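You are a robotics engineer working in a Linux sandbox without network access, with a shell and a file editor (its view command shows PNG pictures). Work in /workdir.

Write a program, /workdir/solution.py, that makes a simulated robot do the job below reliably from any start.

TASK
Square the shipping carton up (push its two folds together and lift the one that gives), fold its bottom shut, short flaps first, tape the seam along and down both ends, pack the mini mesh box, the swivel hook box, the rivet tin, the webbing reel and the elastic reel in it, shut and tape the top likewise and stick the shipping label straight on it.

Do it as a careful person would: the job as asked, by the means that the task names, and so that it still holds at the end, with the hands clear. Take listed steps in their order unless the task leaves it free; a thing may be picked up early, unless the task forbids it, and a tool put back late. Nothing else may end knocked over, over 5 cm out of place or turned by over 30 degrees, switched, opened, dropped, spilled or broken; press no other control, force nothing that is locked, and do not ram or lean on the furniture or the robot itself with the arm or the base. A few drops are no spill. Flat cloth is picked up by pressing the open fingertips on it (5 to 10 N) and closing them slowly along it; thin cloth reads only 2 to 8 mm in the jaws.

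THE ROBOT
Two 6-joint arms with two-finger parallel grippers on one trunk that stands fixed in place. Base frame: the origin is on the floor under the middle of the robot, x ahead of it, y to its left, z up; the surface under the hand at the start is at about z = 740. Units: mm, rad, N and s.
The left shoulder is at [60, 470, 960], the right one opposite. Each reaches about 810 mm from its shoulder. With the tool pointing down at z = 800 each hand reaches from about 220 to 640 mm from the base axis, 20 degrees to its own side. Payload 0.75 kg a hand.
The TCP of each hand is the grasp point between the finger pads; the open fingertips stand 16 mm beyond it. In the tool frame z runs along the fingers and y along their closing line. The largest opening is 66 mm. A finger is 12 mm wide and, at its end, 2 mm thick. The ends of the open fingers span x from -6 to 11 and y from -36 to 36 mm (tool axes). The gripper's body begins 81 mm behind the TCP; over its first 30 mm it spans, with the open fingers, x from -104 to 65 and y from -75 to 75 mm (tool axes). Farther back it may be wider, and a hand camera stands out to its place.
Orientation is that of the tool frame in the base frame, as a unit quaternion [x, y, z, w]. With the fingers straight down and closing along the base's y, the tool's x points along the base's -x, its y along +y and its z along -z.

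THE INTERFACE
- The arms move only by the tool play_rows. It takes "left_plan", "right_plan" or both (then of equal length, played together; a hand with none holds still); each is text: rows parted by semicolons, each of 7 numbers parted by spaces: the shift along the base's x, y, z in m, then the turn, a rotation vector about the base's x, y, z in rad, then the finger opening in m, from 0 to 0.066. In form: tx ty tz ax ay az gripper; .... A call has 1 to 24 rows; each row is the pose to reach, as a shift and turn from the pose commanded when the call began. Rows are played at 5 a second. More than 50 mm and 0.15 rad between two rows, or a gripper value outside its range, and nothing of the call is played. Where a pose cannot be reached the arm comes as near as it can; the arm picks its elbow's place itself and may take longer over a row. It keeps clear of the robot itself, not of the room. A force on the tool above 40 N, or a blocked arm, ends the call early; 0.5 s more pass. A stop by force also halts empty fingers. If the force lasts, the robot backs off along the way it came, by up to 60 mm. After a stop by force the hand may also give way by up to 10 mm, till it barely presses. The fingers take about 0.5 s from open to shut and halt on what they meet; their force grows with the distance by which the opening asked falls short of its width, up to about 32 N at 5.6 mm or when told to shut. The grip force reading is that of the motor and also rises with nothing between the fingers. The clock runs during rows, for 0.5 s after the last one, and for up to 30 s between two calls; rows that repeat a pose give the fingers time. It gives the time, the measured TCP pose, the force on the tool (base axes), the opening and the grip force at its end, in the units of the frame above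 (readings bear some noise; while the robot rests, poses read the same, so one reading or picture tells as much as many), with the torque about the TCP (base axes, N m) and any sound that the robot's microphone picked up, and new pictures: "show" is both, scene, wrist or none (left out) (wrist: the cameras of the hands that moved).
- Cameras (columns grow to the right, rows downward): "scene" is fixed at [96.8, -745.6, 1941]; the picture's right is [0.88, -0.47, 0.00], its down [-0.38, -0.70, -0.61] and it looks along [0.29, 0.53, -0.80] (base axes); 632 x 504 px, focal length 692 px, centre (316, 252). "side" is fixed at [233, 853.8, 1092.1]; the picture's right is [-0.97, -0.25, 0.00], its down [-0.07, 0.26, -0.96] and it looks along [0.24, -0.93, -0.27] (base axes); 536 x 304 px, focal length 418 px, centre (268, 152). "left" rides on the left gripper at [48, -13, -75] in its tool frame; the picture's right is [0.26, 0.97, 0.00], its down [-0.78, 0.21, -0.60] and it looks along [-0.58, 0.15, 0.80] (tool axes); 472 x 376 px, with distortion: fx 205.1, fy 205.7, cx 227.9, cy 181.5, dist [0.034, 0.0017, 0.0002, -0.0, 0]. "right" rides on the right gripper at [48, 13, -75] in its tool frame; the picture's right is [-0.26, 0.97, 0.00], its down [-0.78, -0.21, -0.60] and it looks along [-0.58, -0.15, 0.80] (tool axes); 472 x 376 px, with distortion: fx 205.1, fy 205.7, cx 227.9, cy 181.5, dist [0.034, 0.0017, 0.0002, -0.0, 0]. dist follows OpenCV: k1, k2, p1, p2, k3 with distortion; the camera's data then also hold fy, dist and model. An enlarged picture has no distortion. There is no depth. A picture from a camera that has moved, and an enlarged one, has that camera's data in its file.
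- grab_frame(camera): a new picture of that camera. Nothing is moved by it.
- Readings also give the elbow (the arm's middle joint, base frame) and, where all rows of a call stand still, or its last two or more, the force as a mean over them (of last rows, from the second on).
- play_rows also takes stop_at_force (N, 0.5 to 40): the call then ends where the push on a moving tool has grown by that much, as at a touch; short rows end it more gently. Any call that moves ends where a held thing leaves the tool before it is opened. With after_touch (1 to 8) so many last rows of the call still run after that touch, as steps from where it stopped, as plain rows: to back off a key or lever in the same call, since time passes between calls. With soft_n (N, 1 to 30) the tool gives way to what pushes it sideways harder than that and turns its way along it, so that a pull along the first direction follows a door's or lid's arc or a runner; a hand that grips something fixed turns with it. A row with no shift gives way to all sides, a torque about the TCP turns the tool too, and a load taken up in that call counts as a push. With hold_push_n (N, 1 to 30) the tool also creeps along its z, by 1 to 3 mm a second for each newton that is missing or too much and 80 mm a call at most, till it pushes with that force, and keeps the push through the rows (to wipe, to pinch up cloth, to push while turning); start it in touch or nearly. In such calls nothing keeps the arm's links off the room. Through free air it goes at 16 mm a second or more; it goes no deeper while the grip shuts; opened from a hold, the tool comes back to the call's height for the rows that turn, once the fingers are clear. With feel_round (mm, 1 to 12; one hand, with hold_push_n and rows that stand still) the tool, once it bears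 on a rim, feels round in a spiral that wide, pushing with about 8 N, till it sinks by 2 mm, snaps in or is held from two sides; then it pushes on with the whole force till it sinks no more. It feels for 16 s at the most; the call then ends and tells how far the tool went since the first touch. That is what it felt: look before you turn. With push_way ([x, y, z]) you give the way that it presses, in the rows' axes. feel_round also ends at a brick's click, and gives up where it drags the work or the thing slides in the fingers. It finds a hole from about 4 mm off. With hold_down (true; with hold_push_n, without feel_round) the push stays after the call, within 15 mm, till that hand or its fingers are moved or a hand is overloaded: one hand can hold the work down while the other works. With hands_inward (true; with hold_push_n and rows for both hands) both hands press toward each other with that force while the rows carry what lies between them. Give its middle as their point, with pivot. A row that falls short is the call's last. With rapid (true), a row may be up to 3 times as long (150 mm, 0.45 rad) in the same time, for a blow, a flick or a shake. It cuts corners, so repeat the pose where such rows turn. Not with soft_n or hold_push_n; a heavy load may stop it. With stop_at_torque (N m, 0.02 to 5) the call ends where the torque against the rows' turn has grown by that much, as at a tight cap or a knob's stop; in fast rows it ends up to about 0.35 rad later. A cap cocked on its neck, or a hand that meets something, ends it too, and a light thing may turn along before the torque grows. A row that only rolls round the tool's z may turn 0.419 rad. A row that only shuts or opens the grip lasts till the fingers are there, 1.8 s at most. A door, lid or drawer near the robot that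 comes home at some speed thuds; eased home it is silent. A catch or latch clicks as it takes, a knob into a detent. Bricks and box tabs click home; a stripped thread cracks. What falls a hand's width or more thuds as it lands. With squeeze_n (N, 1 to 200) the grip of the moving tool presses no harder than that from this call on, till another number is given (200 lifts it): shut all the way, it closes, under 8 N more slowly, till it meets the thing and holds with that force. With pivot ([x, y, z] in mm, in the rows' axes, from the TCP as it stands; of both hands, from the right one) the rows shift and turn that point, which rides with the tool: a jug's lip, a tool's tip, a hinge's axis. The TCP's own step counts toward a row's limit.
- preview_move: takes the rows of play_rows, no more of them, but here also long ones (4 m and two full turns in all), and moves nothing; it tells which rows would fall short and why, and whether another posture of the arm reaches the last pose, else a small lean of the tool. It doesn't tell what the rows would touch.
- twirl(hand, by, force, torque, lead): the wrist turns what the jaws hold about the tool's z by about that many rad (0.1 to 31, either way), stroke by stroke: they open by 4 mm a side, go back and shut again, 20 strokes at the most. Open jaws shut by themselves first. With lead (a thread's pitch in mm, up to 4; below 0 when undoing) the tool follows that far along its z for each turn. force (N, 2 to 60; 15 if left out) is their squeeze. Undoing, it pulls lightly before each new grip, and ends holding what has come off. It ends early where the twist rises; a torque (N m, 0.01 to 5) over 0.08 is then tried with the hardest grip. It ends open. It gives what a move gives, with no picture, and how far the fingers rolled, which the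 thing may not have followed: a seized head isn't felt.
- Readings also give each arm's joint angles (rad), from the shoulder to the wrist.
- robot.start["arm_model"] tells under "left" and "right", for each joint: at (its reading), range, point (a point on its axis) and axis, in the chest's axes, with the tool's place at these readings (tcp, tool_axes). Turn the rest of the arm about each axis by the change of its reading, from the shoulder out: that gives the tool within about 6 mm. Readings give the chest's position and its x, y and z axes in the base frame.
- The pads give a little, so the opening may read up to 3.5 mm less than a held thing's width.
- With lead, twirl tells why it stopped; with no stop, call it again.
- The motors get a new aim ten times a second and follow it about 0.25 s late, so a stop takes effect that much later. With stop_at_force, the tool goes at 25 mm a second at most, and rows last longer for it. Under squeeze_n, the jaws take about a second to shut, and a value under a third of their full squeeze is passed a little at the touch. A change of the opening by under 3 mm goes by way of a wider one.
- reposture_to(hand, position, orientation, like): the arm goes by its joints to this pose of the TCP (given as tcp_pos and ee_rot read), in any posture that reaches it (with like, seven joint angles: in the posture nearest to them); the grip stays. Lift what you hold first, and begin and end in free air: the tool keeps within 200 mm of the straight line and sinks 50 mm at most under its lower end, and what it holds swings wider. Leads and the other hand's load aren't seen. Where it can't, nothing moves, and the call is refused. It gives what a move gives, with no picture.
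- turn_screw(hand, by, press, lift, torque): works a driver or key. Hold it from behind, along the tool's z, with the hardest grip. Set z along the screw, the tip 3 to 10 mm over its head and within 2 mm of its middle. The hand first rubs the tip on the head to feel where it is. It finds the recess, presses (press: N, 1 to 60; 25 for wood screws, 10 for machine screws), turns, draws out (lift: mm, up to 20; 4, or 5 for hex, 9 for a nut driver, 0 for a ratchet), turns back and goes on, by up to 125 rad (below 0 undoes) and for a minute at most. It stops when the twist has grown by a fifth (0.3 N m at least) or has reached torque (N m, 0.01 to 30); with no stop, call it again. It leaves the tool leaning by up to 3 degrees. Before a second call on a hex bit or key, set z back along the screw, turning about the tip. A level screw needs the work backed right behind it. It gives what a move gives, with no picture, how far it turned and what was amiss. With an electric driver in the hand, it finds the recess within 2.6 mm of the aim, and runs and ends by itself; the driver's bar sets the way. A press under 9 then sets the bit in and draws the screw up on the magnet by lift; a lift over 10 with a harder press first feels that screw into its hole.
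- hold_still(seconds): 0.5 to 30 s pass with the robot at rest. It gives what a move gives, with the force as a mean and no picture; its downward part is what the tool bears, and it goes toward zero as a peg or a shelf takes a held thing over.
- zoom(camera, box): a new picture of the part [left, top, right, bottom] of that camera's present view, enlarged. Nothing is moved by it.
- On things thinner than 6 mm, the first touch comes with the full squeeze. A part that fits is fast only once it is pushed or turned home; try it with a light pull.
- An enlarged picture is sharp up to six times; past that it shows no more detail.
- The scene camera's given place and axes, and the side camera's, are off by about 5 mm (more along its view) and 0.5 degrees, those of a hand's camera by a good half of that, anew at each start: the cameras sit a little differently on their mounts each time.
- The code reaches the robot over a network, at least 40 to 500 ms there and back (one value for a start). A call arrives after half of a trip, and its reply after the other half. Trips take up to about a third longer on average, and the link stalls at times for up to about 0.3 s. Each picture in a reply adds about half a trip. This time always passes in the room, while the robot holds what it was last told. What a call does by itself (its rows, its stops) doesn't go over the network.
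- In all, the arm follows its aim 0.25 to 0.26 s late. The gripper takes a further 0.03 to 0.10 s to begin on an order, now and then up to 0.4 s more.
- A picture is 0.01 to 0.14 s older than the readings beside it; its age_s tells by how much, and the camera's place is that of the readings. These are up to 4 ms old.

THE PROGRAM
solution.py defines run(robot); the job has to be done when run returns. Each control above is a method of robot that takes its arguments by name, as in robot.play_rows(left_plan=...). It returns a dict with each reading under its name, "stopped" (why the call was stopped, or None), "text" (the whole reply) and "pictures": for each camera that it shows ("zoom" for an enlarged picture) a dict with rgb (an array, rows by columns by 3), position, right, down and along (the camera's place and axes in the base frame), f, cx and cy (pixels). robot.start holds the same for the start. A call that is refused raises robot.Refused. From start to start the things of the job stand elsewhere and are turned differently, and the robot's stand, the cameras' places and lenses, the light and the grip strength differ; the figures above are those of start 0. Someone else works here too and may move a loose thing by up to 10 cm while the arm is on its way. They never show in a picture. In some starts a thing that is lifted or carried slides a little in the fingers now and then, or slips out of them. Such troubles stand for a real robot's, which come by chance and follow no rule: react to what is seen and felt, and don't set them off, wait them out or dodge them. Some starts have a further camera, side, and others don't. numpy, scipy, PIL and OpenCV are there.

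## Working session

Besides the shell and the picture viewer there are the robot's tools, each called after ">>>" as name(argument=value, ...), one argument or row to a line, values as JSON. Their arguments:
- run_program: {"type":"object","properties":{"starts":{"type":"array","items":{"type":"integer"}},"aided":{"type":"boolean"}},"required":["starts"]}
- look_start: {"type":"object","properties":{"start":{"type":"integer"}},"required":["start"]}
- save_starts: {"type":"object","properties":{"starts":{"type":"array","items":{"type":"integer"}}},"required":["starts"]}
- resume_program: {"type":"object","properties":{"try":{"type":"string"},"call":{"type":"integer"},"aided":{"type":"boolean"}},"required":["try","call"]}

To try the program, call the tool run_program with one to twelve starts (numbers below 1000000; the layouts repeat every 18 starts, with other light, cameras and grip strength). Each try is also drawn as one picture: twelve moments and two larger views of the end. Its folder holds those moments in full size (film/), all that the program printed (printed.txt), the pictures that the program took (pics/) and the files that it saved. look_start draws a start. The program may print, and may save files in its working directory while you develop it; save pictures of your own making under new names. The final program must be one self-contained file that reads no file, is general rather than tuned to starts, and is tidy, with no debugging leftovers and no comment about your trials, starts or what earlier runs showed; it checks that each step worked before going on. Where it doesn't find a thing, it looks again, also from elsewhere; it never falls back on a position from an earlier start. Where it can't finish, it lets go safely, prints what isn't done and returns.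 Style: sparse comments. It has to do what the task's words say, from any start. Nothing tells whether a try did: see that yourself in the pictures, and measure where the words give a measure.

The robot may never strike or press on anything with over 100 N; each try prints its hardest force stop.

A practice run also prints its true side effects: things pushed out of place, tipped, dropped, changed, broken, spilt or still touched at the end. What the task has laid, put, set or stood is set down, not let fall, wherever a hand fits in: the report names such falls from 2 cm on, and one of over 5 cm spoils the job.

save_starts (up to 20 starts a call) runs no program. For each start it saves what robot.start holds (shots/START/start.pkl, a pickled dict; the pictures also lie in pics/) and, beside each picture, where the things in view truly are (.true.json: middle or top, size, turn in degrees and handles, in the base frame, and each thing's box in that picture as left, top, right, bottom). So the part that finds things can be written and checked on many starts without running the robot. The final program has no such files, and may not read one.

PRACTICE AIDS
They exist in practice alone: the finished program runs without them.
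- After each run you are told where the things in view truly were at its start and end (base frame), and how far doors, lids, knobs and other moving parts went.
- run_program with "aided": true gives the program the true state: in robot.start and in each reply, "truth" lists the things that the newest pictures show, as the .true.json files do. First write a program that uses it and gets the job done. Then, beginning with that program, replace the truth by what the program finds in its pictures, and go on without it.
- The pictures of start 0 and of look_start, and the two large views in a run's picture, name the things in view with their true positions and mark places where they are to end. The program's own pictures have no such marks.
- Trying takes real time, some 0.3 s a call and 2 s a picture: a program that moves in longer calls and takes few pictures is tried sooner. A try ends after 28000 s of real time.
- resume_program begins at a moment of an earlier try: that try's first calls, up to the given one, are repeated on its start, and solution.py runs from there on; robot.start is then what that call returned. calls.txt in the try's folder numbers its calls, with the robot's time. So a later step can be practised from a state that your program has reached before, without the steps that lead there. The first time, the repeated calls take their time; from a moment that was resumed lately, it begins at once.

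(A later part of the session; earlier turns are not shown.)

View /workdir/m.png

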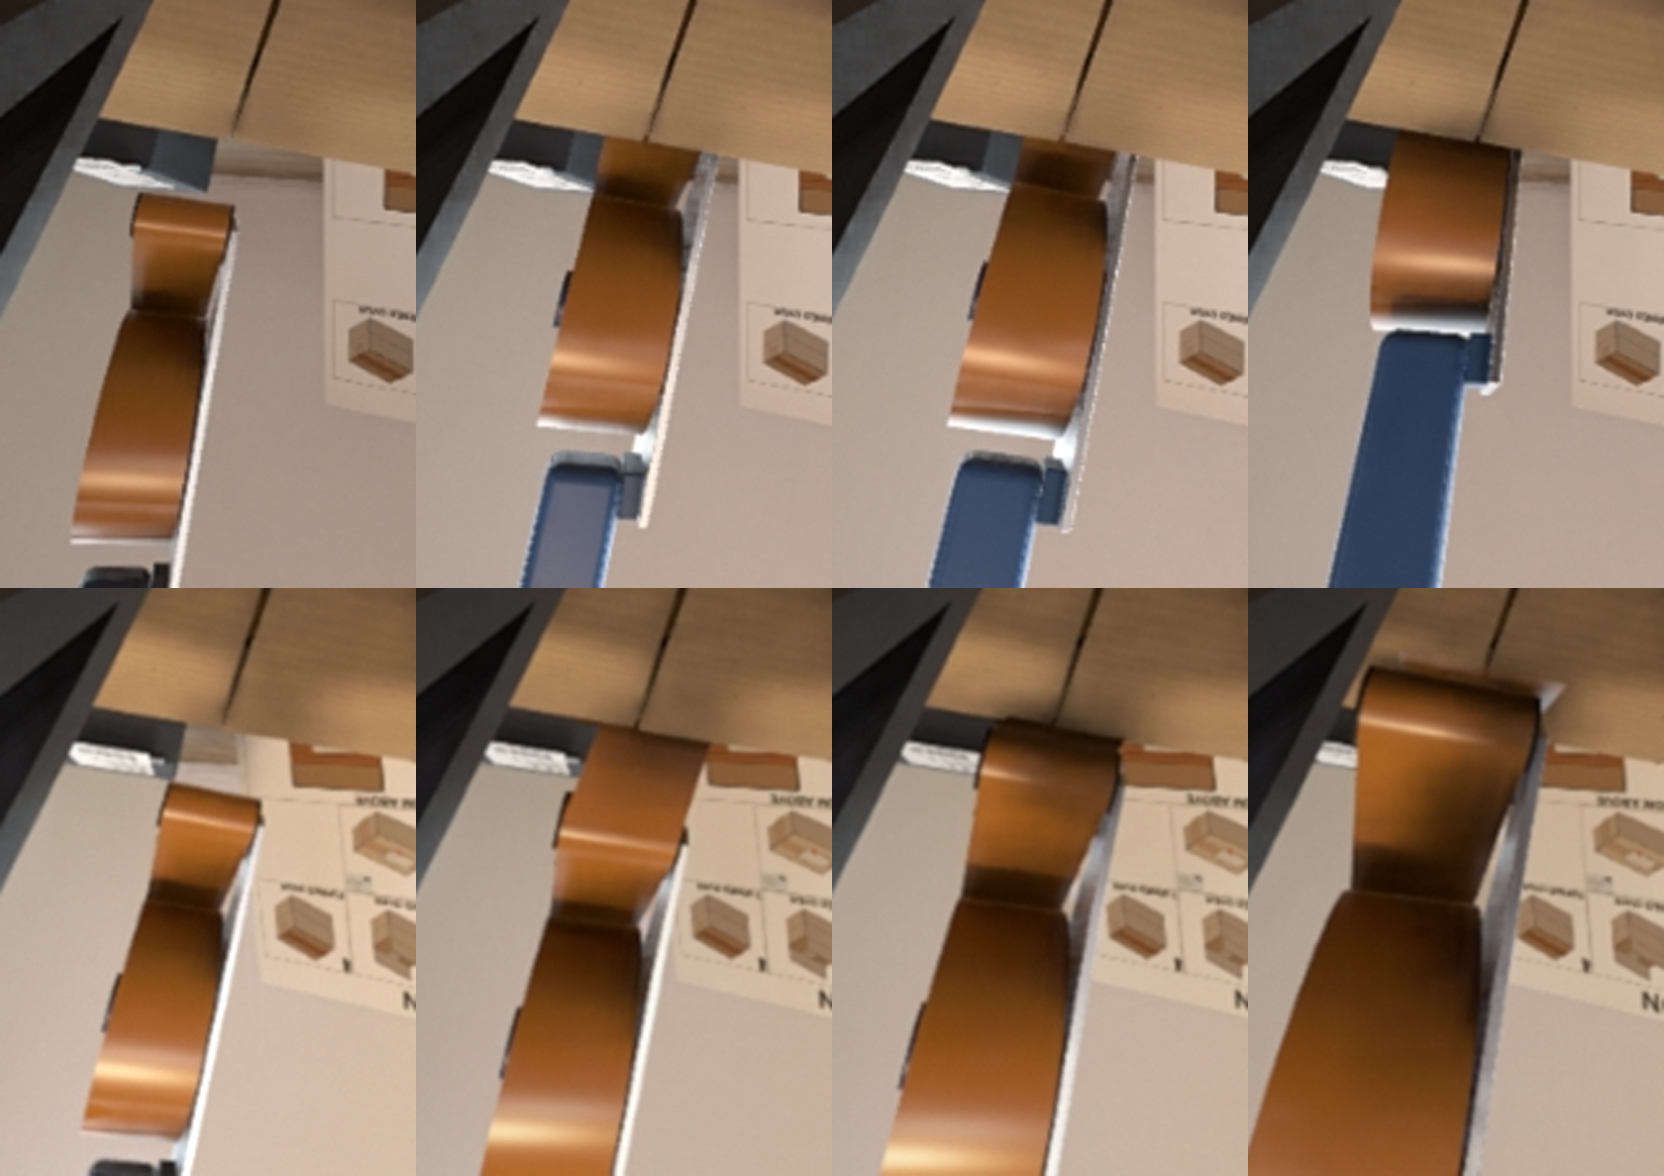

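```bash
cd /workdir; for s in 171 177 178; do echo == $s; grep "bear 1\|!!\|gun True\|gun False" runs/107_start$s/log.txt | cut -c1-150 | tail -7; done; grep "bear 1\|!! play" runs/109_start186/log.txt | cut -c1-120; sed -n 1938,1946p runs/109_start186/solution.py; grep -h "bear 1" runs/11[01]_start*/log.txt | awk '{print $7}' | sort -n | uniq -c; grep -n "bear 1.*pry 1[0-9]" runs/11[01]_start*/log.txt | cut -c1-120; awk '/def shut_long/,/# -----/' src/f_carton.py | head -50; grep -n -A8 "def noting" src/f_carton.py; grep -n -B6 -A2 "cannot reach" src/b_motion.py
```

```text
== 171
443    gun True H[-200.   32.   -1.] a43 reach 568
449       bear 1 z -52 pry 6 g 23.2 roller [119.  -4. -45.]
1025 !! play Slipped the tape gun has slipped out of the hand | seal:1685 fetch_gun:1727 take_gun:1878
1025 !! take_gun Slipped the tape gun has slipped out of the hand | seal:1685 fetch_gun:1727
1073 !! hang True
== 177
482    gun True H[-195.   33.   -1.] a37 reach 541
492       bear 1 z -52 pry 10 g 23.4 roller [110.  -5. -39.]
== 178
450 !! play Slipped the tape gun has slipped out of the hand | seal:1685 fetch_gun:1727 take_gun:1878
547 !! play Slipped the tape gun has slipped out of the hand | seal:1686 stroke:1944 roll:1905
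731       bear 1 z -52 pry 6 g 22.8 roller [115.  -4. -44.]
1373       bear 1 z -52 pry 6 g 23.5 roller [111.  -4. -44.]
        """Whether tape stands between the far edge of the carton and the raised roller."""
        return np.mean(self.tones(self.view('left'), lattice([124, -10, 12], [125, 10, 20], 5))[:, 1] > .35) > .4

    def stroke(self):
        """Rolls the tape up the far end, along the seam and down the near end, and cuts it there."""
        for _ in range(4):
            self.roll((170, -40, -8), step=20)
            self.roll((150, -52, -8), (143, -52, -8))
            self.rub(1, (-4, -8, self.bear(1, -52, -8) + 2))
      4 4
     18 6
      6 8
      1 12
runs/110_start189/log.txt:37:1091       bear 1 z -52 pry 12 g 23.9 roller [ 97.  -1. -32.]
    def shut_long(self):
        """Folds the long flaps down and leaves the left hand on both."""
        K, flaps = self.centre_carton()
        near, far = min(flaps['near'], 70), min(flaps['far'], 70)
        right = [on_flap(K, 'right', a, 62, 30) for a in np.linspace(near - 15, 90, 6)]
        left = [on_flap(K, 'left', a, 63, -20, 54) for a in np.linspace(far - 12, 90, 6)]
        backing = [on_flap(K, 'left', 0, r, -20, 66) for r in (115, 14)] if far < 40 else [up(left[0], 60)] * 2
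        ready = dict(left=shift(backing[1], 7 * K[:3, 1]), right=right[0])
        self.swing('left', backing[0], backing + left + [beside(K, 35), beside(K, 5)], 66)
        self.swing('right', back(right[0], 60), right, 0)
        self.move(left=shift(backing[0], 7 * K[:3, 1]))
        self.move(**ready, step=25)
        self.settle(**ready)
        self.move(left=backing[1], press=SIDE)
        self.move(right=right[1:], step=10, press=SIDE)
        self.move(fr=-5 * Z)
        self.move(left=[ready['left'], shift(left[0], 5 * K[:3, 1])], gl=54, step=15)
        self.move(left=left[1:], step=10, press=SIDE)
        self.move(fl=-7 * Z)
        self.move(right=back(right[-1], 100), fr=0)
        K, flaps = self.see_carton(['right'], near=90, far=90)
        if min(flaps['near'], flaps['far']) < 68:
            raise Failed('the long flaps do not shut')
        return K

    def carry_carton(self, stops, attitudes):
        """Pinches the long walls and takes the carton to the bench through these stops (turn, height)."""
        K, shear, last = self.place('carton'), self.belief['carton'][6], len(stops) - 1
        plan = [(0, 50, 40), (0, 0, 20), (0, 0, 3), *((i, 0, 0) for i in range(last + 1)),
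                (last, 0, 25), (last, 100, 45)]

        def holding(h, azimuth, tilts, i, z, gap):
            (turn, height), t = stops[i], np.clip((i - 1) / (last - 2), 0, 1)
            M = blend(K, self.bench, t)
            tilt = np.interp(turn, np.linspace(0, 180, len(tilts)), tilts)
            return on_wall(h, up(M, height + z - M[2, 3]), gap, shear * (1 - t), tilt, azimuth, turn)

        ways = {h: easiest(h, [[holding(h, a, tilts, *p) for p in plan] for a, *tilts in attitudes[h]]) for h in SIDE}
        rows = [dict(zip(ways, poses)) for poses in zip(*ways.values())]
        for h, way in ways.items():
            self.swing(h, way[0], way[1:], 66 * (h == 'left'))
        self.move(**rows[1])
        self.settle(**rows[1])
        self.move(**rows[2], step=10)
        self.clasp(rows[3:4], hold=6)
        self.clasp(rows[4:-3], step=25, turn=.14)
        self.clasp(rows[-3:-2], step=5)
        self.move(**rows[-2], fl=0, fr=0, step=8)
        self.move(**rows[-1])

107:    def noting(self):
108-        """Notes a failure that need not stop the rest of the job."""
109-        try:
110-            yield
111-        except Failed as trouble:
112-            self.faults.append(str(trouble))
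113-
114-    def steps(self):
115-        return [('finding the things', self.survey),
169-                                norm(nxt[h][1] - last[h][1]) / 3) for h in paths) - 1e-3)
170-            for t in np.arange(1, n + 1) / n:
171-                row = {}
172-                for h in paths:
173-                    new = ik(h, drawn_in(h, blend(last[h][0], nxt[h][0], t)), q[h])
174-                    if new is None or np.abs(new - q[h]).max() > 2 or np.abs(new - np.clip(new, *LIMITS.T)).max() > .05:
175:                        raise Failed('the %s hand cannot reach %s' % (h, nxt[h][0][:3, 3].round()))
176-                    drag[h] = np.clip(drag[h] + (new - q[h]) / .002, -1, 1)
177-                    load = self.sag(h, new, last[h][1] + t * (nxt[h][1] - last[h][1]))
--
246-        """Goes through free air to a pose, in a posture from which the poses in then can be followed."""
247-        if grip is not None and grip != self.grip[h]:
248-            self.go(h, grip=grip)
249-        options = postures(h, [T, *then])
250-        best = max([e for q, e in options], default=-1)
251-        if best < 0:
252:            raise Failed('the %s hand cannot reach %s' % (h, T[:3, 3].round()))
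253-        for _ in range(3):
254-            way = self.route(h, [q for q, e in options if e >= min(best, .1)])
```

```bash
cd /workdir && md5sum solution.py clean_112.py && ls && wc -l src/* && cat src/g_tape.py
```

```text
728ad4aa7c72fb1c62f6e8741de38bb1  solution.py
728ad4aa7c72fb1c62f6e8741de38bb1  clean_112.py
__pycache__
build.py
bx.py
cal.py
cal2.py
clean_112.py
cm.sh
dev.py
devsol.py
dg.py
dj.py
dropx.py
dry.py
dv.py
e1.py
e2.py
ed.py
ends.py
fl.py
gl.sh
gp.py
gp2.py
gx.py
hand.py
inst.sh
inst_tail.py
last.sh
lay.py
lb.py
lg.sh
lib.py
lk.py
m.png
m1.py
m2.png
mock.py
mont.py
nx.py
old
pf.py
pics
pk.py
pl.py
plan.py
pp.py
pr.sh
pr2.sh
resume.pkl
rs.sh
runs
rv.py
sh.py
shots
solution.py
sq.py
src
src_092
src_093
src_096
src_099
src_100
src_103
src_105
src_106
src_109
src_111
start0
state
sv.py
t.py
t1.py
t2.py
t3.py
t4.py
t5.py
t6.py
t7.py
t8.py
t9.py
tp.py
tv.py
v
vt.py
wp.py
wrapl.py
   230 src/a_geom.py
   298 src/b_motion.py
   164 src/c_shapes.py
   299 src/d_sight.py
    98 src/e_find.py
   588 src/f_carton.py
   322 src/g_tape.py
   268 src/h_pack.py
    15 src/z_run.py
  2282 total

    # ------------------------------------------------------------ taping

    def seal(self):
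        for _ in range(4):
            K = self.shut_long()
            with contextlib.suppress(Slipped):
                self.fetch_gun(K)
                self.stroke()
            self.move(left=[up(self.tcp('left'), 90), shift(beside(K, 95), 70 * K[:3, 1])], fl=0)
            with self.noting():
                self.return_gun(K)
            near, top, far = self.see_tape()
            if min(near, far) == 1 and top > .9:
                return
            self.firm |= near < 1
        if min(near, top, far) < .3:
            raise Failed('the tape does not hold')
        self.faults.append('the tape has gaps')

    def tones(self, view, P):
        """The picture's brightness, red and yellow at these points of the carton's frame; NaN where they are hidden."""
        uv = view.project(self.eye(view), apply(self.place('carton'), P))
        return np.where(view.look_up(view.masked(1)[None], uv)[:, None], sample(view.tones, uv), np.nan)

    def contrast(self, view, P):
        """How much the seam's lane differs at these points from the card on both sides."""
        lane, *sides = (np.median([self.tones(view, P + v * Y) for v in across], axis=0)
                        for across in ((-13, -8, 8, 13), (-44, -39, -34), (34, 39, 44)))
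        return np.nan_to_num(np.fmin(*(norm((lane - side) * [.2, 1, 1], axis=1) for side in sides)))

    def see_tape(self):
        """How much of the tape shows down the near end, along the top and down the far end."""
        K, flaps = self.see_carton(near=90, far=90)
        if min(flaps['near'], flaps['far']) < 68:
            return 0, 0, 0
        views = [self.view(h) for h in SIDE]
        views += [self.look(h, apply(K, [u, 0, -15]), *how)
                  for h, u, how in (('left', -122, (-40, 45, 250)), ('right', 122, (110, 25, 230)))]
        seam = np.array([[u, 0, 6] for u in range(-110, 111, 20)])
        top = np.max([self.contrast(view, seam) for view in views], axis=0)
        ends = [self.contrast(view, np.array([[u, 0, z] for z in range(-47, -8)]))
                for view, u in zip(views[2:], (-123, 123))]
        near, far = (np.mean(end > max(.1, .6 * np.median(end))) for end in ends)
        return near, np.mean(top > .08), far

    def fetch_gun(self, K):
        """Brings the gun to the far end, seated in the hand so that the whole stroke is within reach."""
        for spare in (0, 0, 4, 8, 16, 30):
            seen = self.take_gun(K)
            if (seen or spare) and self.near_reach(48) < 592 + spare and grip_angle(self.gun) > 26 - spare:
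                return
            self.return_gun(K)
        raise Failed('the tape gun does not sit in the hand')

    def return_gun(self, K):
        """Lays the gun at its home, and fetches it there if it has fallen."""
        with contextlib.suppress(Slipped):
            if 'right' in self.holding:
                self.lay_gun(K)
        for _ in range(9):
            lie, sure = self.seek_gun()
            G, middle = self.place(lie) @ LIES[lie], pose([-140, 50, 0])
            if lie == 'hub up':
                self.expect('gun', G, LOOSE)
                if sure and close(G @ middle, self.home['gun'] @ middle, 35, .35):
                    return
            with contextlib.suppress(Failed):
                if not (sure and abs(G[2, 2]) > .5 and self.hang_gun(G)):
                    self.drag_gun(G)
        raise Failed('the tape gun is not back in its place')

    def seek_gun(self):
        """Finds the gun wherever it has come to lie; gives the way that it lies, and whether that fits well."""
        T = self.goal['right']
        self.move(right=up(T, np.clip(870 - T[2, 3], 0, 90)), gr=66, squeeze_n=200)
        p = np.array([T[0, 3] + 70, T[1, 3], 770])
        for target in [p, *sorted(lattice([380, -480, 770], [640, -20, 770], 200)[::2], key=lambda t: norm(t - p))]:
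            with contextlib.suppress(Failed):
                views = [self.look('right', target, *LOOKS[0])]
                lie, worth = self.likeliest(LIES, views, target, 260)
                if .25 < worth < .8:
                    views = [self.look('right', self.middle(lie), *how) for how in LOOKS[:3]]
                    lie, worth = self.likeliest(LIES, views, self.middle(lie), 80)
                if worth > .43:
                    sure = self.find(lie, views, 6, 3, least=.65)
                    self.mind(lie)
                    self.obstacles['gun'] = self.obstacles.pop(lie)
                    return lie, sure
        raise Failed('the tape gun is not to be seen')

    def hang_gun(self, G):
        """Lifts the gun by its handle's end till it hangs, and lays it at home hub up; False if out of reach."""
        yaw, hull = np.arctan2(-G[0, 1], G[1, 1]), np.vstack([PALM, *open_fingers(44)])
        others = [box for name, box in self.obstacles.items() if name not in ('gun', 'table')]

        def path(home, x, tilt, side, longer):
            def hand(M, yaw, tilt, z=None):
                p = apply(M, [x, 33.5, 0])
                return pose([*p[:2], z or p[2]], Rz(yaw) @ frame(lean(tilt, 0), side * Y))

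            turn = wrap(heading(home) - yaw)
            turn -= longer * np.copysign(2 * np.pi, turn)
            laying = ((30, 60, 28, 30), (70, 55, -2, 33), (65, 40, -3, 25), (45, 20, -2, 12), (0, 0, 2, 0))
            return ([back(hand(G, yaw, tilt), d) for d in (110, 45, 0)]
                    + [drawn_in('right', hand(G, yaw, tilt, 1060), 545)]
                    + [hand(home @ pose(60 * X), yaw + t * turn, 0, 1030) for t in np.linspace(0, 1, 6)]
                    + [hand(tipped(home @ pose(-d * X), pitch, 0, z), heading(home), a) for d, pitch, z, a in laying])

        def fits(way):
            return (max(stretch('right', T) for T in way) < 580 and comfort('right', way) > .04
                    and all(clearance(apply(T, hull), box) > -4 for T in way[:4] for box in others))

        homes = slewed(self.home['gun'], (0, -15, 15))
        choices = itertools.product(homes, (-245, -230), (0, 20, -20, 35, -35), (1, -1), (0, 1))
        way = next(filter(fits, itertools.starmap(path, choices)), None)
        if way is None:
            return False
        self.swing('right', way[0], way[1:], 44)
        for T in way[1:3]:
            self.move(right=T, step=15)
            self.settle(right=T)
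        self.move(gr=0, hold=6, squeeze_n=8, press=SIDE)
        if 14 < self.width('right') < 36:
            self.watch('right', 'fallen gun')
            self.carry('right', 3.5, (0, 0, 10))
            self.move(right=way[3:10], step=14, turn=.07, hold=5)
            self.move(gr=0, hold=4, squeeze_n=200)
            self.move(right=way[10], step=10, turn=.07)
            self.settle(right=way[10], tol=4)
            self.carry('right', 2.5, (0, 0, 10))
            self.move(right=way[11:], step=10, turn=.07, press=SIDE)
            self.carry('right')
        self.move(gr=50, hold=3, squeeze_n=200)
        return True

    def drag_gun(self, G):
        """Draws the gun by the top of its roll toward where its handle is free; a gun that stands on edge tips over."""
        def touching(p):
            azimuth = deg(np.arctan2(*(p - shoulder('right'))[1::-1]))
            return min((touch(p, Z, lean(tilt, azimuth), Rz(rad(azimuth)) @ Y) for tilt in range(10, 51, 2)),
                       key=lambda T: max(stretch('right', T), 560))

        def room(step):
            P = [roll + t * step for t in (.6, 1)]
            return min(55, *(clearance(P, self.obstacles[name]) for name in ('carton', 'label', 'platform')))

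        roll, grip = apply(G, [[-107, 55, 0], [-245, 33, 0]])
        step = np.clip([430, -370, 0] + roll - grip, [320, -470, 0], [470, -290, 0]) - roll * [1, 1, 0]
        if abs(G[2, 2]) < .5:
            step = max((side * np.sign(step @ G[:3, 2]) * 75 * G[:3, 2] for side in (1, -1)), key=room)
            top = roll + 57 * Z + step / 7
        else:
            step = unit(step) * np.clip(norm(step), 50, 150)
            step = max([Rz(rad(a)) @ step for a in (0, -20, 20, -40, 40, -70, 70)], key=room)
            top = roll + 29 * Z
        way = [touching(top + d) for d in (90 * Z, 25 * Z, 5 * Z, step / 2, step)]
        down = dict(fr=-5 * Z, hold_push_n=5, push_way=[0, 0, -1])
        self.swing('right', way[0], way[1:], 0)
        self.move(right=way[1], step=15)
        self.settle(right=way[1], tol=4)
        self.move(right=way[2], step=8, press=SIDE)
        self.move(hold=8, **down)
        self.move(right=[up(T, (self.goal['right'] - way[2])[2, 3] + 5) for T in way[3:]], step=8, **down)
        self.move(right=up(self.tcp('right'), 50), fr=0)

    def take_gun(self, K):
        """Takes the lying gun by its handle, lets it swivel in a light grip, and stands it up on its roller.
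        Gives whether its seat in the hand was seen."""
        def path(G, side):
            return ([shift(up(G @ handle(0), 120), 90 * G[:3, 0])]
                    + [tipped(G, a, 0) @ handle(.9 * a) for a in range(0, 41, 10)]
                    + [T @ handle(36) for T in airway(G, K, side)])

        def worth(way):
            return min(comfort('right', way), .08) + .04 * (trace('right', self.q('right'), way)[1] > 0)

        def paths(G):
            self.gun_way = max(itertools.product(slewed(G), (1, -1)), key=lambda way: worth(path(*way)))
            return dict(right=path(*self.gun_way))

        for _ in range(3):
            before = self.place('gun')
            way = self.approach('gun', paths)['right']
            if 'gun' not in self.home or not close(before, self.place('gun'), 25, .2):
                self.home['gun'] = self.place('gun')
            self.move(right=up(way[1], 45), gr=60)
            self.settle(right=up(way[1], 45))
            self.move(right=way[1], step=15)
            self.settle(right=way[1])
            self.move(gr=0, hold=6, squeeze_n=7, press=SIDE)
            if 14 < self.width('right') < 30:
                break
            self.move(gr=60, hold=3, squeeze_n=200)
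            self.move(right=up(way[1], 100))
        else:
            raise Failed('the tape gun cannot be gripped')
        self.watch('right', 'tape gun')
        self.gun = handle(37, -203)
        self.carry('right', 2.5, (0, 0, 10))
        self.move(right=way[2:6], step=15, turn=.08)
        self.move(gr=0, hold=3, squeeze_n=200)
        self.move(right=way[6], step=15, turn=.08)
        self.move(right=way[7], step=15, turn=.08)
        self.hold_gun(self.gun)
        self.move(right=way[8], step=20, turn=.1)
        self.move(right=way[9:], step=20, turn=.1)
        shown = (205, 28, 0), (185, 15, 0), (230, 20, 5)
        return any(self.roll(stop, step=20, hold=1) and self.see_gun() for stop in shown)

    def hold_gun(self, H):
        self.gun = H
        self.carry('right', 3.7, apply(inv(H), [-115, 48, 0]), inv(H)[:3, 3])

    def see_gun(self):
        """Takes the gun's seat in the hand anew, as the left camera shows it beside the seam."""
        view = self.view('left')
        self.expect('held gun', self.tcp('right') @ inv(self.gun) @ HANDLE, [0] * 6)
        if not self.find('held gun', [view], 0, spread=[8, 2, 4, 3, 5, 2], least=.6):
            return False
        self.attempt(['carton', 'held gun'], [view], .4)
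        self.hold_gun(HANDLE @ inv(self.place('held gun')) @ self.tcp('right'))
        return True

    def roll(self, *stops, push=0, step=8, **options):
        """Takes the roller through these stops (along the seam, height, slant), bearing down with push (N)."""
        path = [gun_at(self.place('carton'), *stop) @ self.gun for stop in stops]
        return self.go('right', path, force=-push * Z, step=step, turn=.06, **options)

    def roller(self):
        return apply(inv(self.place('carton')) @ self.tcp('right'), inv(self.gun)[:3, 3])

    def near_reach(self, slant):
        return stretch('right', gun_at(self.place('carton'), -140, -8, slant) @ self.gun)

    def draw(self, u, slant):
        """Rolls on along the top, whose height tells where the roller is."""
        T = self.tcp('right')
        self.hold_gun(inv(up(T @ inv(self.gun), 15.5 - self.roller()[2])) @ T)
        self.roll((u, 15.5, slant), push=8, step=6)

    def rub(self, end, *stops):
        """Takes the roller along an end wall through these stops (height, slant, the hand's further turn to press)."""
        K, grip = self.place('carton'), pose(self.gun[:3, 3])
        path = [gun_at(K, 136 * end, z, slant) @ grip @ pose(R=Rz(-end * rad(pry))) @ inv(grip) @ self.gun
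                for z, slant, pry in stops]
        self.go('right', path, force=-5 * end * K[:3, 0], step=4, turn=.03, hold=2)

    def bear(self, end, z, slant):
        """Presses the roller on an end wall till the gun pries the jaws; gives the turn, or 0 if it slips over."""
        loose = self.width('right')
        for pry in range(4, 15, 2):
            self.rub(end, (z, slant, pry))
            if self.width('right') > loose + 1.2:
                break
            if end < 0 and self.roller()[0] > -110:
                return 0
        return pry

    def tape_spans(self):
        """Whether tape stands between the far edge of the carton and the raised roller."""
        return np.mean(self.tones(self.view('left'), lattice([124, -10, 12], [125, 10, 20], 5))[:, 1] > .35) > .4

    def stroke(self):
        """Rolls the tape up the far end, along the seam and down the near end, and cuts it there."""
        for _ in range(4):
            self.roll((170, -40, -8), step=20)
            self.roll((150, -52, -8), (143, -52, -8))
            self.rub(1, (-4, -8, self.bear(1, -52, -8) + 2))
            self.roll((141, 25, -8))
            self.roll((139, 46, -8), hold=1)
            if self.tape_spans():
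                break
            self.roll((175, 35, -8), step=20)
        else:
            raise Failed('the tape does not take on the end wall')
        self.roll((106, 34, 0), (106, 24, 0), hold=1)
        self.see_gun()
        self.roll((104, 24, 0))
        self.roll((104, 16, 0), push=8, hold=1)
        self.draw(80, 0)
        self.draw(50, 0)
        self.see_gun()
        K = self.place('carton')
        self.move(left=up(self.tcp('left'), 25), fl=0, step=15)
        self.move(left=[shift(up(self.tcp('left'), 10), 55 * K[:3, 1]), beside(K, 35)])
        self.move(left=beside(K, 8), step=10)
        self.move(fl=-10 * Z, hold=6, hold_push_n=8, push_way=[0, 0, -1], hold_down=True)
        for stop in ((0, 5), (-55, 15), (-90, 25), (-120, 35)):
            self.draw(*stop)
        slant = 51 if self.near_reach(51) < 580 else 48
        for z in (-10, -18):
            self.roll((-147, 12, 42))
            self.roll((-144, z, slant))
            pry = self.bear(-1, z, slant)
            if pry:
                break
        self.rub(-1, (-57, slant + 3, pry + 4) if self.firm else (-51, slant, pry + 3))
        self.rub(-1, (-50, 38, 3), (-46, 26, 3), (-36, 26, 3))
        self.roll((-160, -36, 26), (-175, -10, 18), (-165, 45, 8), step=15)

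    def lay_gun(self, K):
        (taken, side), H, u = self.gun_way, self.gun, self.roller()[0]
        angle = grip_angle(H)

        def path(G):
            way = [gun_at(K, *stop, 8) for stop in ((max(u, -140), 55), (max(u, 60), 55), (230, 40))]
            return way + [up(T, 15) for T in airway(G, K, side)[-2::-1]] + [tipped(G, angle, 0, 12)]

        G = max(slewed(self.home['gun']) + [taken],
                key=lambda G: min(trace('right', self.q('right'), [drawn_in('right', T @ H) for T in path(G)])[1], .06))
        way = path(G)
        self.move(right=[T @ H for T in way], step=30)
        self.settle(right=way[-1] @ H)
        self.carry('right', 2.5, (0, 0, 10))
        self.move(right=tipped(G, angle, 0, -2) @ H, step=6, press=SIDE)
        self.move(gr=0, hold=3, squeeze_n=7, press=SIDE)
        self.move(right=[tipped(G, a, 0) @ pose(H[:3, 3], handle(a)[:3, :3]) for a in np.linspace(angle, 0, 5)],
                  step=12, turn=.08, press=SIDE)
        self.carry('right')
        self.move(gr=60, hold=3, squeeze_n=200)
        self.move(right=up(self.goal['right'], 90))
```

```bash
cd /workdir && cat src/z_run.py && cat src/b_motion.py && cat build.py inst.sh inst_tail.py && ls runs | tail -5
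```

```text
def run(robot):
    job = Job(robot)
    steps = job.steps()
    try:
        while steps:
            steps[0][1]()
            del steps[0]
        print('Finished, but %s.' % ' and '.join(job.faults) if job.faults else 'The carton is packed and labelled.')
    except Exception as trouble:
        print('Stopped: %s. Not done: %s.' % (trouble, ', '.join(what for what, _ in steps)))
    for h in SIDE:
            job.leave(h)


# ---------------------------------------------------------------- motion

FINGER = np.array([(x, y, 16 - d)
                   for d, *xs, t in ((0, -2, 8, 3), (25, -10, 14, 12), (50, -19, 21, 22), (70, -26, 27, 26))
                   for x in xs for y in (d / 14, t)], float)
PALM_PARTS = [lattice([-20, -76, -97], [20, 76, -71]), lattice([-35, -25, -200], [35, 25, -110]),
              lattice([-110, -26, -139], [-60, 26, -99]), lattice([46, -23, -87], [66, 23, -67])]
PALM = np.vstack(PALM_PARTS)
ROOM = dict(table=(pose([600, 0, 0]), [900, 1500, TABLE]), platform=(pose([-330, 0, 0]), [500, 900, 833]),
            leaflet=(pose([900, 0, 0]), [230, 300, 860]), leaflet_top=(pose([950, 0, 0]), [220, 300, 1020]))


def open_fingers(opening):
    return [(FINGER + Y * opening / 2) * [1, s, 1] for s in (1, -1)]


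def clearance(P, box):
    T, half = box
    return (np.abs((P - T[:3, 3]) @ T[:3, :3]) - half).max(1).min()


def friction(h, q):
    """How far each joint trails its command (rad)."""
    reach = norm((links(h, q)[1] - shoulder(h))[:2])
    return np.array([2.2, 1 + .029 * reach, 7, 3.5, 3.2, 2.4]) / 1000


def gravity(h, q):
    """How far each joint's load by the arm's weight is from a usual one (N m)."""
    elbow, wrist, T = links(h, q)
    out, hand = Rz(-SIDE[h] * q[0]) @ X, apply(T, [-12, 0, -110])
    swing = np.cross(hand - wrist, -9 * Z)
    fore = (9 * hand + 3.5 * wrist - 12.5 * elbow) @ out
    pitch = T[:3, :3] @ Rz(SIDE[h] * q[5]) @ Y
    return np.array([0, fore + 21 * (elbow - shoulder(h)) @ out - 7000, fore - 3500,
                     -SIDE[h] * swing @ unit(wrist - elbow), swing @ pitch, 0]) / 1000


def give(h, q, force, at):
    """How far each joint yields while this point of the tool frame exerts the force (rad)."""
    if not np.any(force):
        return np.zeros(6)
    wrench = np.r_[force, np.cross(fk(h, q)[:3, :3] @ at, force)]
    return jacobian(h, q).T @ wrench / np.array([70, 250, 220, 55, 60, 10]) / 1000


def raised(h, q, z):
    """The posture with the tool this much higher, and drawn in where it would not reach."""
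    T = up(fk(h, q), z)
    arm = back(T, HAND)[:3, 3] - shoulder(h)
    p = ik(h, shift(T, -unit(arm * [1, 1, 0]) * 1.2 * max(norm(arm) - 565, 0)), q)
    return p if ease(h, p) > 0 and np.abs(p - q).max() < 1.2 else None


def joined(stops):
    """Postures in small steps through these; the wrist passes its straight position with the forearm unrolled."""
    way = [stops[0]]
    for q in stops[1:]:
        p, legs = way[-1], [q]
        if p[4] * q[4] < 0:
            legs = [p + t * (q - p) for t in (.4, .6)] + legs
            for leg, side in zip(legs, (p, q)):
                leg[3:] = 0, .35 * np.sign(side[4]), np.clip(leg[3] + leg[5], -3, 3)
            legs[1][5] = legs[0][5]
        for leg in legs:
            d = leg - way[-1]
            way += list(np.linspace(way[-1], leg, 2 + int(max(np.abs(d).max() / .13, np.abs(d[:3]).max() / .06)))[1:])
    return np.array(way)


class Arms:
    """Moves the hands by absolute poses and makes up for the joints' friction."""

    def __init__(self, robot):
        self.robot, self.last = robot, robot.start
        self.mount = {h: inv(fk(h, self.reading(h))) @ camera_pose(robot.start['pictures'][h]) for h in SIDE}
        self.grip = {h: min(66., self.width(h)) for h in SIDE}
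        self.load, self.held, self.cmd, self.goal, self.drag, self.force = {}, {}, {}, {}, {}, {}
        self.holding = {}
        self.obstacles = dict(ROOM)
        for h in SIDE:
            self.carry(h)
        self.rest()

    def carry(self, h, weight=0., middle=(0, 0, 0), nose=(0, 0, 16), shape=np.zeros((0, 3))):
        """Notes what the hand holds: its weight, middle, the point that it presses with and its shape (tool frame)."""
        self.load[h], self.held[h] = (weight, middle, nose), shape

    def watch(self, h, name):
        """From now till the fingers are opened, moves raise Slipped where the thing leaves them."""
        self.holding[h] = name, self.width(h)

    def check_grips(self):
        stop = self.last['stopped'] or ''
        for h, (name, width) in list(self.holding.items()):
            if self.grip[h]:
                del self.holding[h]
            elif self.width(h) < width / 2 - 1 or 'held thing' in stop and h + ' hand' in stop:
                del self.holding[h]
                self.carry(h)
                self.rest([h])
                raise Slipped('the %s has slipped out of the hand' % name)

    def sag(self, h, q, force=0):
        weight, middle, nose = self.load[h]
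        return give(h, q, weight * Z, middle) + give(h, q, force, nose)

    def rest(self, hands=SIDE):
        for h in hands:
            self.cmd[h], self.goal[h] = fk(h, self.reading(h)), self.tcp(h)
            self.drag[h], self.force[h] = np.zeros(6), np.zeros(3)

    def error(self, h, q):
        """How far the joints truly stand from their readings."""
        return np.zeros(6)

    def reading(self, h):
        return np.delete(self.last[h + '_joint angles'], 2)

    def q(self, h):
        return self.reading(h) + self.error(h, self.reading(h))

    def tcp(self, h):
        return fk(h, self.q(h))

    def width(self, h):
        return self.last[h + '_grip_width']

    def play(self, rows, grips, piece=24, **options):
        fine, last, pace = [], self.cmd, 3 if options.get('rapid') else 1
        for row in rows:
            n = 1 + int(max(max(d / 48, a / .145) for d, a in (apart(last[h], T) for h, T in row.items())) / pace)
            fine += [{h: blend(last[h], T, (i + 1) / n) for h, T in row.items()} for i in range(n)]
            last = row
        for part in np.array_split(fine, (len(fine) - 1) // piece + 1):
            plans = {h + '_plan': ';'.join(' '.join('%.5f' % v for v in np.r_[
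                (row[h][:3, 3] - self.cmd[h][:3, 3]) / 1000, rotvec(row[h] @ inv(self.cmd[h])), grips[h] / 1000])
                for row in part) for h in grips}
            self.last = self.robot.play_rows(**plans, **options)
            self.grip.update(grips)
            self.cmd = {**self.cmd, **part[-1]}
            if self.last['stopped']:
                self.rest()
            self.check_grips()
            if self.last['stopped']:
                return False
        return True

    def move(self, left=None, right=None, gl=None, gr=None, fl=None, fr=None, step=40., turn=.13, hold=0, press=(),
             **options):
        """Goes through the poses given for each hand, with opening gl, gr and exerting the force fl, fr.
        The hands named in press are meant to end short of their poses."""
        paths, grips, forces = {}, {}, {}
        for h, T, g, f in (('left', left, gl, fl), ('right', right, gr, fr)):
            if T is not None or g is not None or f is not None:
                paths[h] = T if isinstance(T, list) else [self.goal[h] if T is None else T]
                grips[h] = self.grip[h] if g is None else g
                forces[h] = f if isinstance(f, list) else [self.force[h] if f is None else f * np.ones(3)]
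        before = {h: self.reading(h) for h in paths}
        last = {h: (self.goal[h], self.force[h]) for h in paths}
        q = {h: ik(h, self.goal[h], before[h]) for h in paths}
        q = {h: before[h] if q[h] is None else q[h] for h in paths}
        drag, rows = dict(self.drag), []
        for k in range(max(map(len, [*paths.values(), *forces.values()]))):
            nxt = {h: (paths[h][min(k, len(paths[h]) - 1)], forces[h][min(k, len(forces[h]) - 1)]) for h in paths}
            n = 1 + int(max(max(*np.divide(apart(last[h][0], nxt[h][0]), [step, turn]),
                                norm(nxt[h][1] - last[h][1]) / 3) for h in paths) - 1e-3)
            for t in np.arange(1, n + 1) / n:
                row = {}
                for h in paths:
                    new = ik(h, drawn_in(h, blend(last[h][0], nxt[h][0], t)), q[h])
                    if new is None or np.abs(new - q[h]).max() > 2 or np.abs(new - np.clip(new, *LIMITS.T)).max() > .05:
                        raise Failed('the %s hand cannot reach %s' % (h, nxt[h][0][:3, 3].round()))
                    drag[h] = np.clip(drag[h] + (new - q[h]) / .002, -1, 1)
                    load = self.sag(h, new, last[h][1] + t * (nxt[h][1] - last[h][1]))
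                    q[h], row[h] = new, fk(h, new - self.error(h, new) + drag[h] * friction(h, new) + load)
                rows.append(row)
            last = nxt
        if not self.play(rows + rows[-1:] * hold, grips, **options):
            return False
        self.drag = drag
        for h in paths:
            self.goal[h], self.force[h] = last[h]
            if h not in press and ('hold_push_n' in options or not self.force[h].any()):
                self.anchor(h, before[h])
        return True

    def go(self, h, path=None, grip=None, force=None, **options):
        return self.move(**{h: path, 'g' + h[0]: grip, 'f' + h[0]: force}, **options)

    def anchor(self, h, before):
        """Takes the commanded pose anew from the readings, as relative moves drift."""
        q = self.reading(h)
        band, sag, aim = friction(h, q), self.sag(h, q, self.force[h]), ik(h, self.cmd[h], q)
        drag = self.drag[h] if aim is None else np.clip((aim - sag - q) / band, -1, 1)
        slid = (np.abs(self.drag[h]) == 1) & (np.abs(q - before) > .004)
        self.drag[h] = np.where(slid, self.drag[h], drag)
        self.cmd[h], self.goal[h] = fk(h, q + self.drag[h] * band + sag), self.tcp(h)

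    def settle(self, left=None, right=None, tol=1.8, tries=3, **options):
        for _ in range(tries):
            off = {h: T for h, T in (('left', left), ('right', right))
                   if T is not None and not close(T, self.tcp(h), tol, .02)}
            if not off or not self.move(**off, **options):
                break

    def body(self, h, q):
        """Points on the hand, what it holds and the forearm."""
        elbow, wrist, T = links(h, q)
        arm = np.linspace(elbow, wrist, 8)[:, None] + 28 * np.vstack([np.eye(3), -np.eye(3)])
        return np.vstack([apply(T, np.vstack([PALM, *open_fingers(self.grip[h]), self.held[h]])), *arm])

    def room(self, h, q, other):
        P = self.body(h, q)
        return min(other.query(P, distance_upper_bound=60)[0].min() - 12,
                   *(clearance(P, box) for box in self.obstacles.values()))

    def route(self, h, ends):
        """The shortest way to one of these postures that keeps clear of everything."""
        q0, other = self.q(h), cKDTree(self.body(OTHER[h], self.q(OTHER[h])))
        ways = []
        for q1 in ends:
            lifts = [[[]] + [[p] for p in (raised(h, q, z) for z in (50, 110, 190)) if p is not None] for q in (q0, q1)]
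            vias = [[]] + [[np.r_[arm, (q0[3:] + q1[3:]) / 2]] for arm in ([.2, 0, 1.5], [.7, 0, 1.4], [.2, -.5, 2.1])]
            ways += [joined([q0, *a, *via, *b, q1]) for a in lifts[0] for b in lifts[1] for via in vias]
        best, most = None, -np.inf
        for way in sorted(ways, key=lambda w: np.abs(np.diff(w, axis=0) * [3, 3, 3, 1, 1, .5]).sum()):
            rooms = [min(self.room(h, q, other), 25) for q in way[[0, -1]]]
            least = 0.
            for i in np.argsort(np.arange(len(way)) % 4, kind='stable'):
                need = min(25, rooms[0] + 6 * max(i - 1, 0), rooms[1] + 6 * max(len(way) - 2 - i, 0))
                least = min(least, self.room(h, way[i], other) - need)
                if least <= most:
                    break
            if least > most:
                best, most = way, least
            if most > -3:
                break
        if most < -20:
            raise Failed('the %s hand finds no free way' % h)
        return best

    def swing(self, h, T, then=(), grip=None):
        """Goes through free air to a pose, in a posture from which the poses in then can be followed."""
        if grip is not None and grip != self.grip[h]:
            self.go(h, grip=grip)
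        options = postures(h, [T, *then])
        best = max([e for q, e in options], default=-1)
        if best < 0:
            raise Failed('the %s hand cannot reach %s' % (h, T[:3, 3].round()))
        for _ in range(3):
            way = self.route(h, [q for q, e in options if e >= min(best, .1)])
            if self.follow(h, way[1:]):
                return
        raise Failed('the %s hand is held up on its way' % h)

    def follow(self, h, way):
        """Goes through these postures; where the wrist is almost straight, by its joints."""
        for straight, part in itertools.groupby(way, lambda q: abs(q[4]) < .36):
            part = list(part)
            if not straight:
                self.move(**{h: [fk(h, q) for q in part]}, step=48, turn=.14)
            elif not all(self.reposture(h, q) for q in part[::-8][::-1]):
                self.move(**{h: [fk(h, q) for q in part[::-3][::-1]]}, step=140, turn=.42, rapid=True)
            if self.last['stopped'] or np.abs(self.q(h) - part[-1]).max() > .3:
                self.rest([h])
                return False
        return True

    def reposture(self, h, q):
        q = q - self.error(h, q)
        T = fk(h, q)
        try:
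            self.last = self.robot.reposture_to(hand=h, position=T[:3, 3].tolist(), like=np.insert(q, 2, 0).tolist(),
                                                orientation=Rotation.from_matrix(T[:3, :3]).as_quat().tolist())
        except self.robot.Refused:
            return False
        self.rest([h])
        return True

    def viewpoint(self, h, target, azimuth, elevation, distance, twist=0):
        """A free pose from which the hand's camera looks at the target about as asked (degrees)."""
        aim = self.mount[h][:3, :3] @ unit([0, -.3, 1])
        level = inv(frame(aim, Y))
        radial = deg(np.arctan2(*(target - shoulder(h))[1::-1]))
        other = cKDTree(self.body(OTHER[h], self.q(OTHER[h])))
        changes = itertools.product((0, .25, .5, .75, 1), (0, -10, 10, -20, 20, -30), (1, 1.15, .87, 1.3), (1, .5, 0))
        for k, e, d, t in sorted(changes, key=lambda c: 60 * c[0] + abs(c[1]) + 80 * abs(c[2] - 1) + 30 * (1 - c[3])):
            a = azimuth + k * wrap(radial - azimuth, 360)
            ray = lean(90 - elevation - e, a)
            R = rot(ray * rad(twist * t)) @ frame(ray, Rz(rad(a)) @ Y) @ level
            T = pose(target - ray * distance * d - R @ self.mount[h][:3, 3], R)
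            for q, room in postures(h, [T]):
                if room > .15 and abs(q[3]) < 2 and stretch(h, T) < 570 and self.room(h, q, other) > 25:
                    return T
        raise Failed('the %s hand finds no place to look from' % h)
import glob,sys
src=''.join(open(f).read() for f in sorted(glob.glob('/workdir/src/*.py')))
open('/workdir/lib.py','w').write(src)
if len(sys.argv)>1: open('/workdir/solution.py','w').write(src)
cd /workdir; python3 build.py x; cat inst_tail.py >> solution.py


# ---- dev instrumentation
import traceback, pickle, copy
def _log(*a): print(*a, file=open('log.txt', 'a'))
def _at(n=2):
    skip = ('go', 'move', 'clasp', 'settle', 'feel', 'play', 'view', 'run', 'w', '_at', 'after', 'follow', '<listcomp>', '<genexpr>', '<lambda>')
    f = [x for x in traceback.extract_stack() if x.filename.endswith('solution.py') and x.name not in skip]
    return ' '.join('%s:%d' % (x.name, x.lineno) for x in f[-n:])
def _wrap(cls, name, after=None, errors=True):
    old = getattr(cls, name)
    def w(s, *a, **k):
        try: r = old(s, *a, **k)
        except Failed as e:
            if errors: _log('%.0f' % s.last['clock'], '!!', name, type(e).__name__, e, '|', _at(3))
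            raise
        if after:
            o = after(s, r, *a, **k)
            if o: _log('%.0f' % s.last['clock'], o)
        return r
    setattr(cls, name, w)
_view = Eyes.view
def _v(s, camera, picture=None):
    picture = picture or s.robot.grab_frame(camera=camera)['pictures'][camera]
    v = _view(s, camera, picture); v.picture = picture; v.last = {k: x for k, x in s.last.items() if k != 'pictures'}
    return v
Eyes.view = _v
_n = [0]
def _found(s, r, name, views, *a, **k):
    if not r:
        _n[0] += 1
        with contextlib.suppress(Exception): pickle.dump(dict(name=name, views=[(v.camera, v.picture, v.last) for v in views], belief=vars(s.belief), base=s.base, mount=s.mount, args=a, kw={n: x for n, x in k.items() if n != 'bias'}), open('miss_%d.pkl' % _n[0], 'wb'))
        return '!! miss %d %s share %.2f | %s' % (_n[0], name, s.share, _at(3))
    if s.share < k.get('least', .5) + .06: return '   weak %s %.2f | %s' % (name, s.share, _at(2))
def _fit(s, r, *a, **k): s.share = np.median(list(r.values()))
_wrap(Eyes, 'fit', _fit)
_wrap(Finder, 'find', _found)
_wrap(Arms, 'play', lambda s, r, rows, grips, **k: not r and '!! STOP %s | %s | %s' % (s.last['stopped'][:90], _at(3), [(s.tcp(h)[:3, 3].round(), np.round(s.last[h + '_wrist_force'])) for h in grips]))
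_wrap(Arms, 'swing')
_wrap(Arms, 'viewpoint')
_wrap(Job, 'see_tape', lambda s, r: '   tape %s' % np.round(r, 2))
_wrap(Job, 'open_up', lambda s, r, h: not r and '!! open_up failed %s' % h)
_wrap(Job, 'true_up', lambda s, r: '   true_up')
_wrap(Job, 'carry_carton', lambda s, r, stops, a: len(stops) < 8 and '   recentred')
_wrap(Job, 'see_carton', lambda s, r, *a, **k: '      carton %s %.0f sh %.0f %s | %s' % (r[0][:2, 3].round(), deg(heading(r[0])), deg(s.belief['carton'][6]), np.round(list(r[1].values())), _at(1)))
_wrap(Job, 'take_gun', lambda s, r, K: '   gun %s H%s a%.0f reach %.0f' % (r, s.gun[:3, 3].round(), grip_angle(s.gun), s.near_reach(48)))
_wrap(Job, 'seek_gun', lambda s, r: '   lie %s %s %s %.0f' % (*r, s.place(r[0])[:2, 3].round(), deg(heading(s.place(r[0])))))
_wrap(Job, 'hang_gun', lambda s, r, G: '!! hang %s' % r)
_wrap(Job, 'drag_gun', lambda s, r, G: '!! drag')
_wrap(Job, 'tape_spans', lambda s, r: not r and '!! no span')
_wrap(Job, 'bear', lambda s, r, end, z, slant: '      bear %d z %d pry %d g %.1f roller %s' % (end, z, r, s.width('right'), s.roller().round()))
_wrap(Job, 'rub', lambda s, r, end, *st: end < 0 and st[0][0] < -40 and '      rub %s g %.1f roller %s' % (st[-1], s.width('right'), s.roller().round()))
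_wrap(Job, 'see_label', lambda s, r, L: '   seat %s' % (r is not None and (r[:2, 3].round(), round(deg(heading(r)), 1)),))
_wrap(Job, 'see_packed', lambda s, r, name, *a: '      packed %s %s' % (name, apply(inv(s.place('carton')), s.place(name)[:3, 3])[:2].round()))
_sd = Job.set_down
def _set_down(s):
    z = apply(s.tcp('left'), TIP)[2]; _sd(s); _log('      set down from %.0f to %.0f' % (z, apply(s.tcp('left'), TIP)[2]))
Job.set_down = _set_down
_wrap(Job, 'slide', lambda s, r, name, goal: '   slid %s off %.0f' % (name, apart(s.place(name), goal)[0]))
112_start208
112_start209
112_start210
112_start211
112_start212
```

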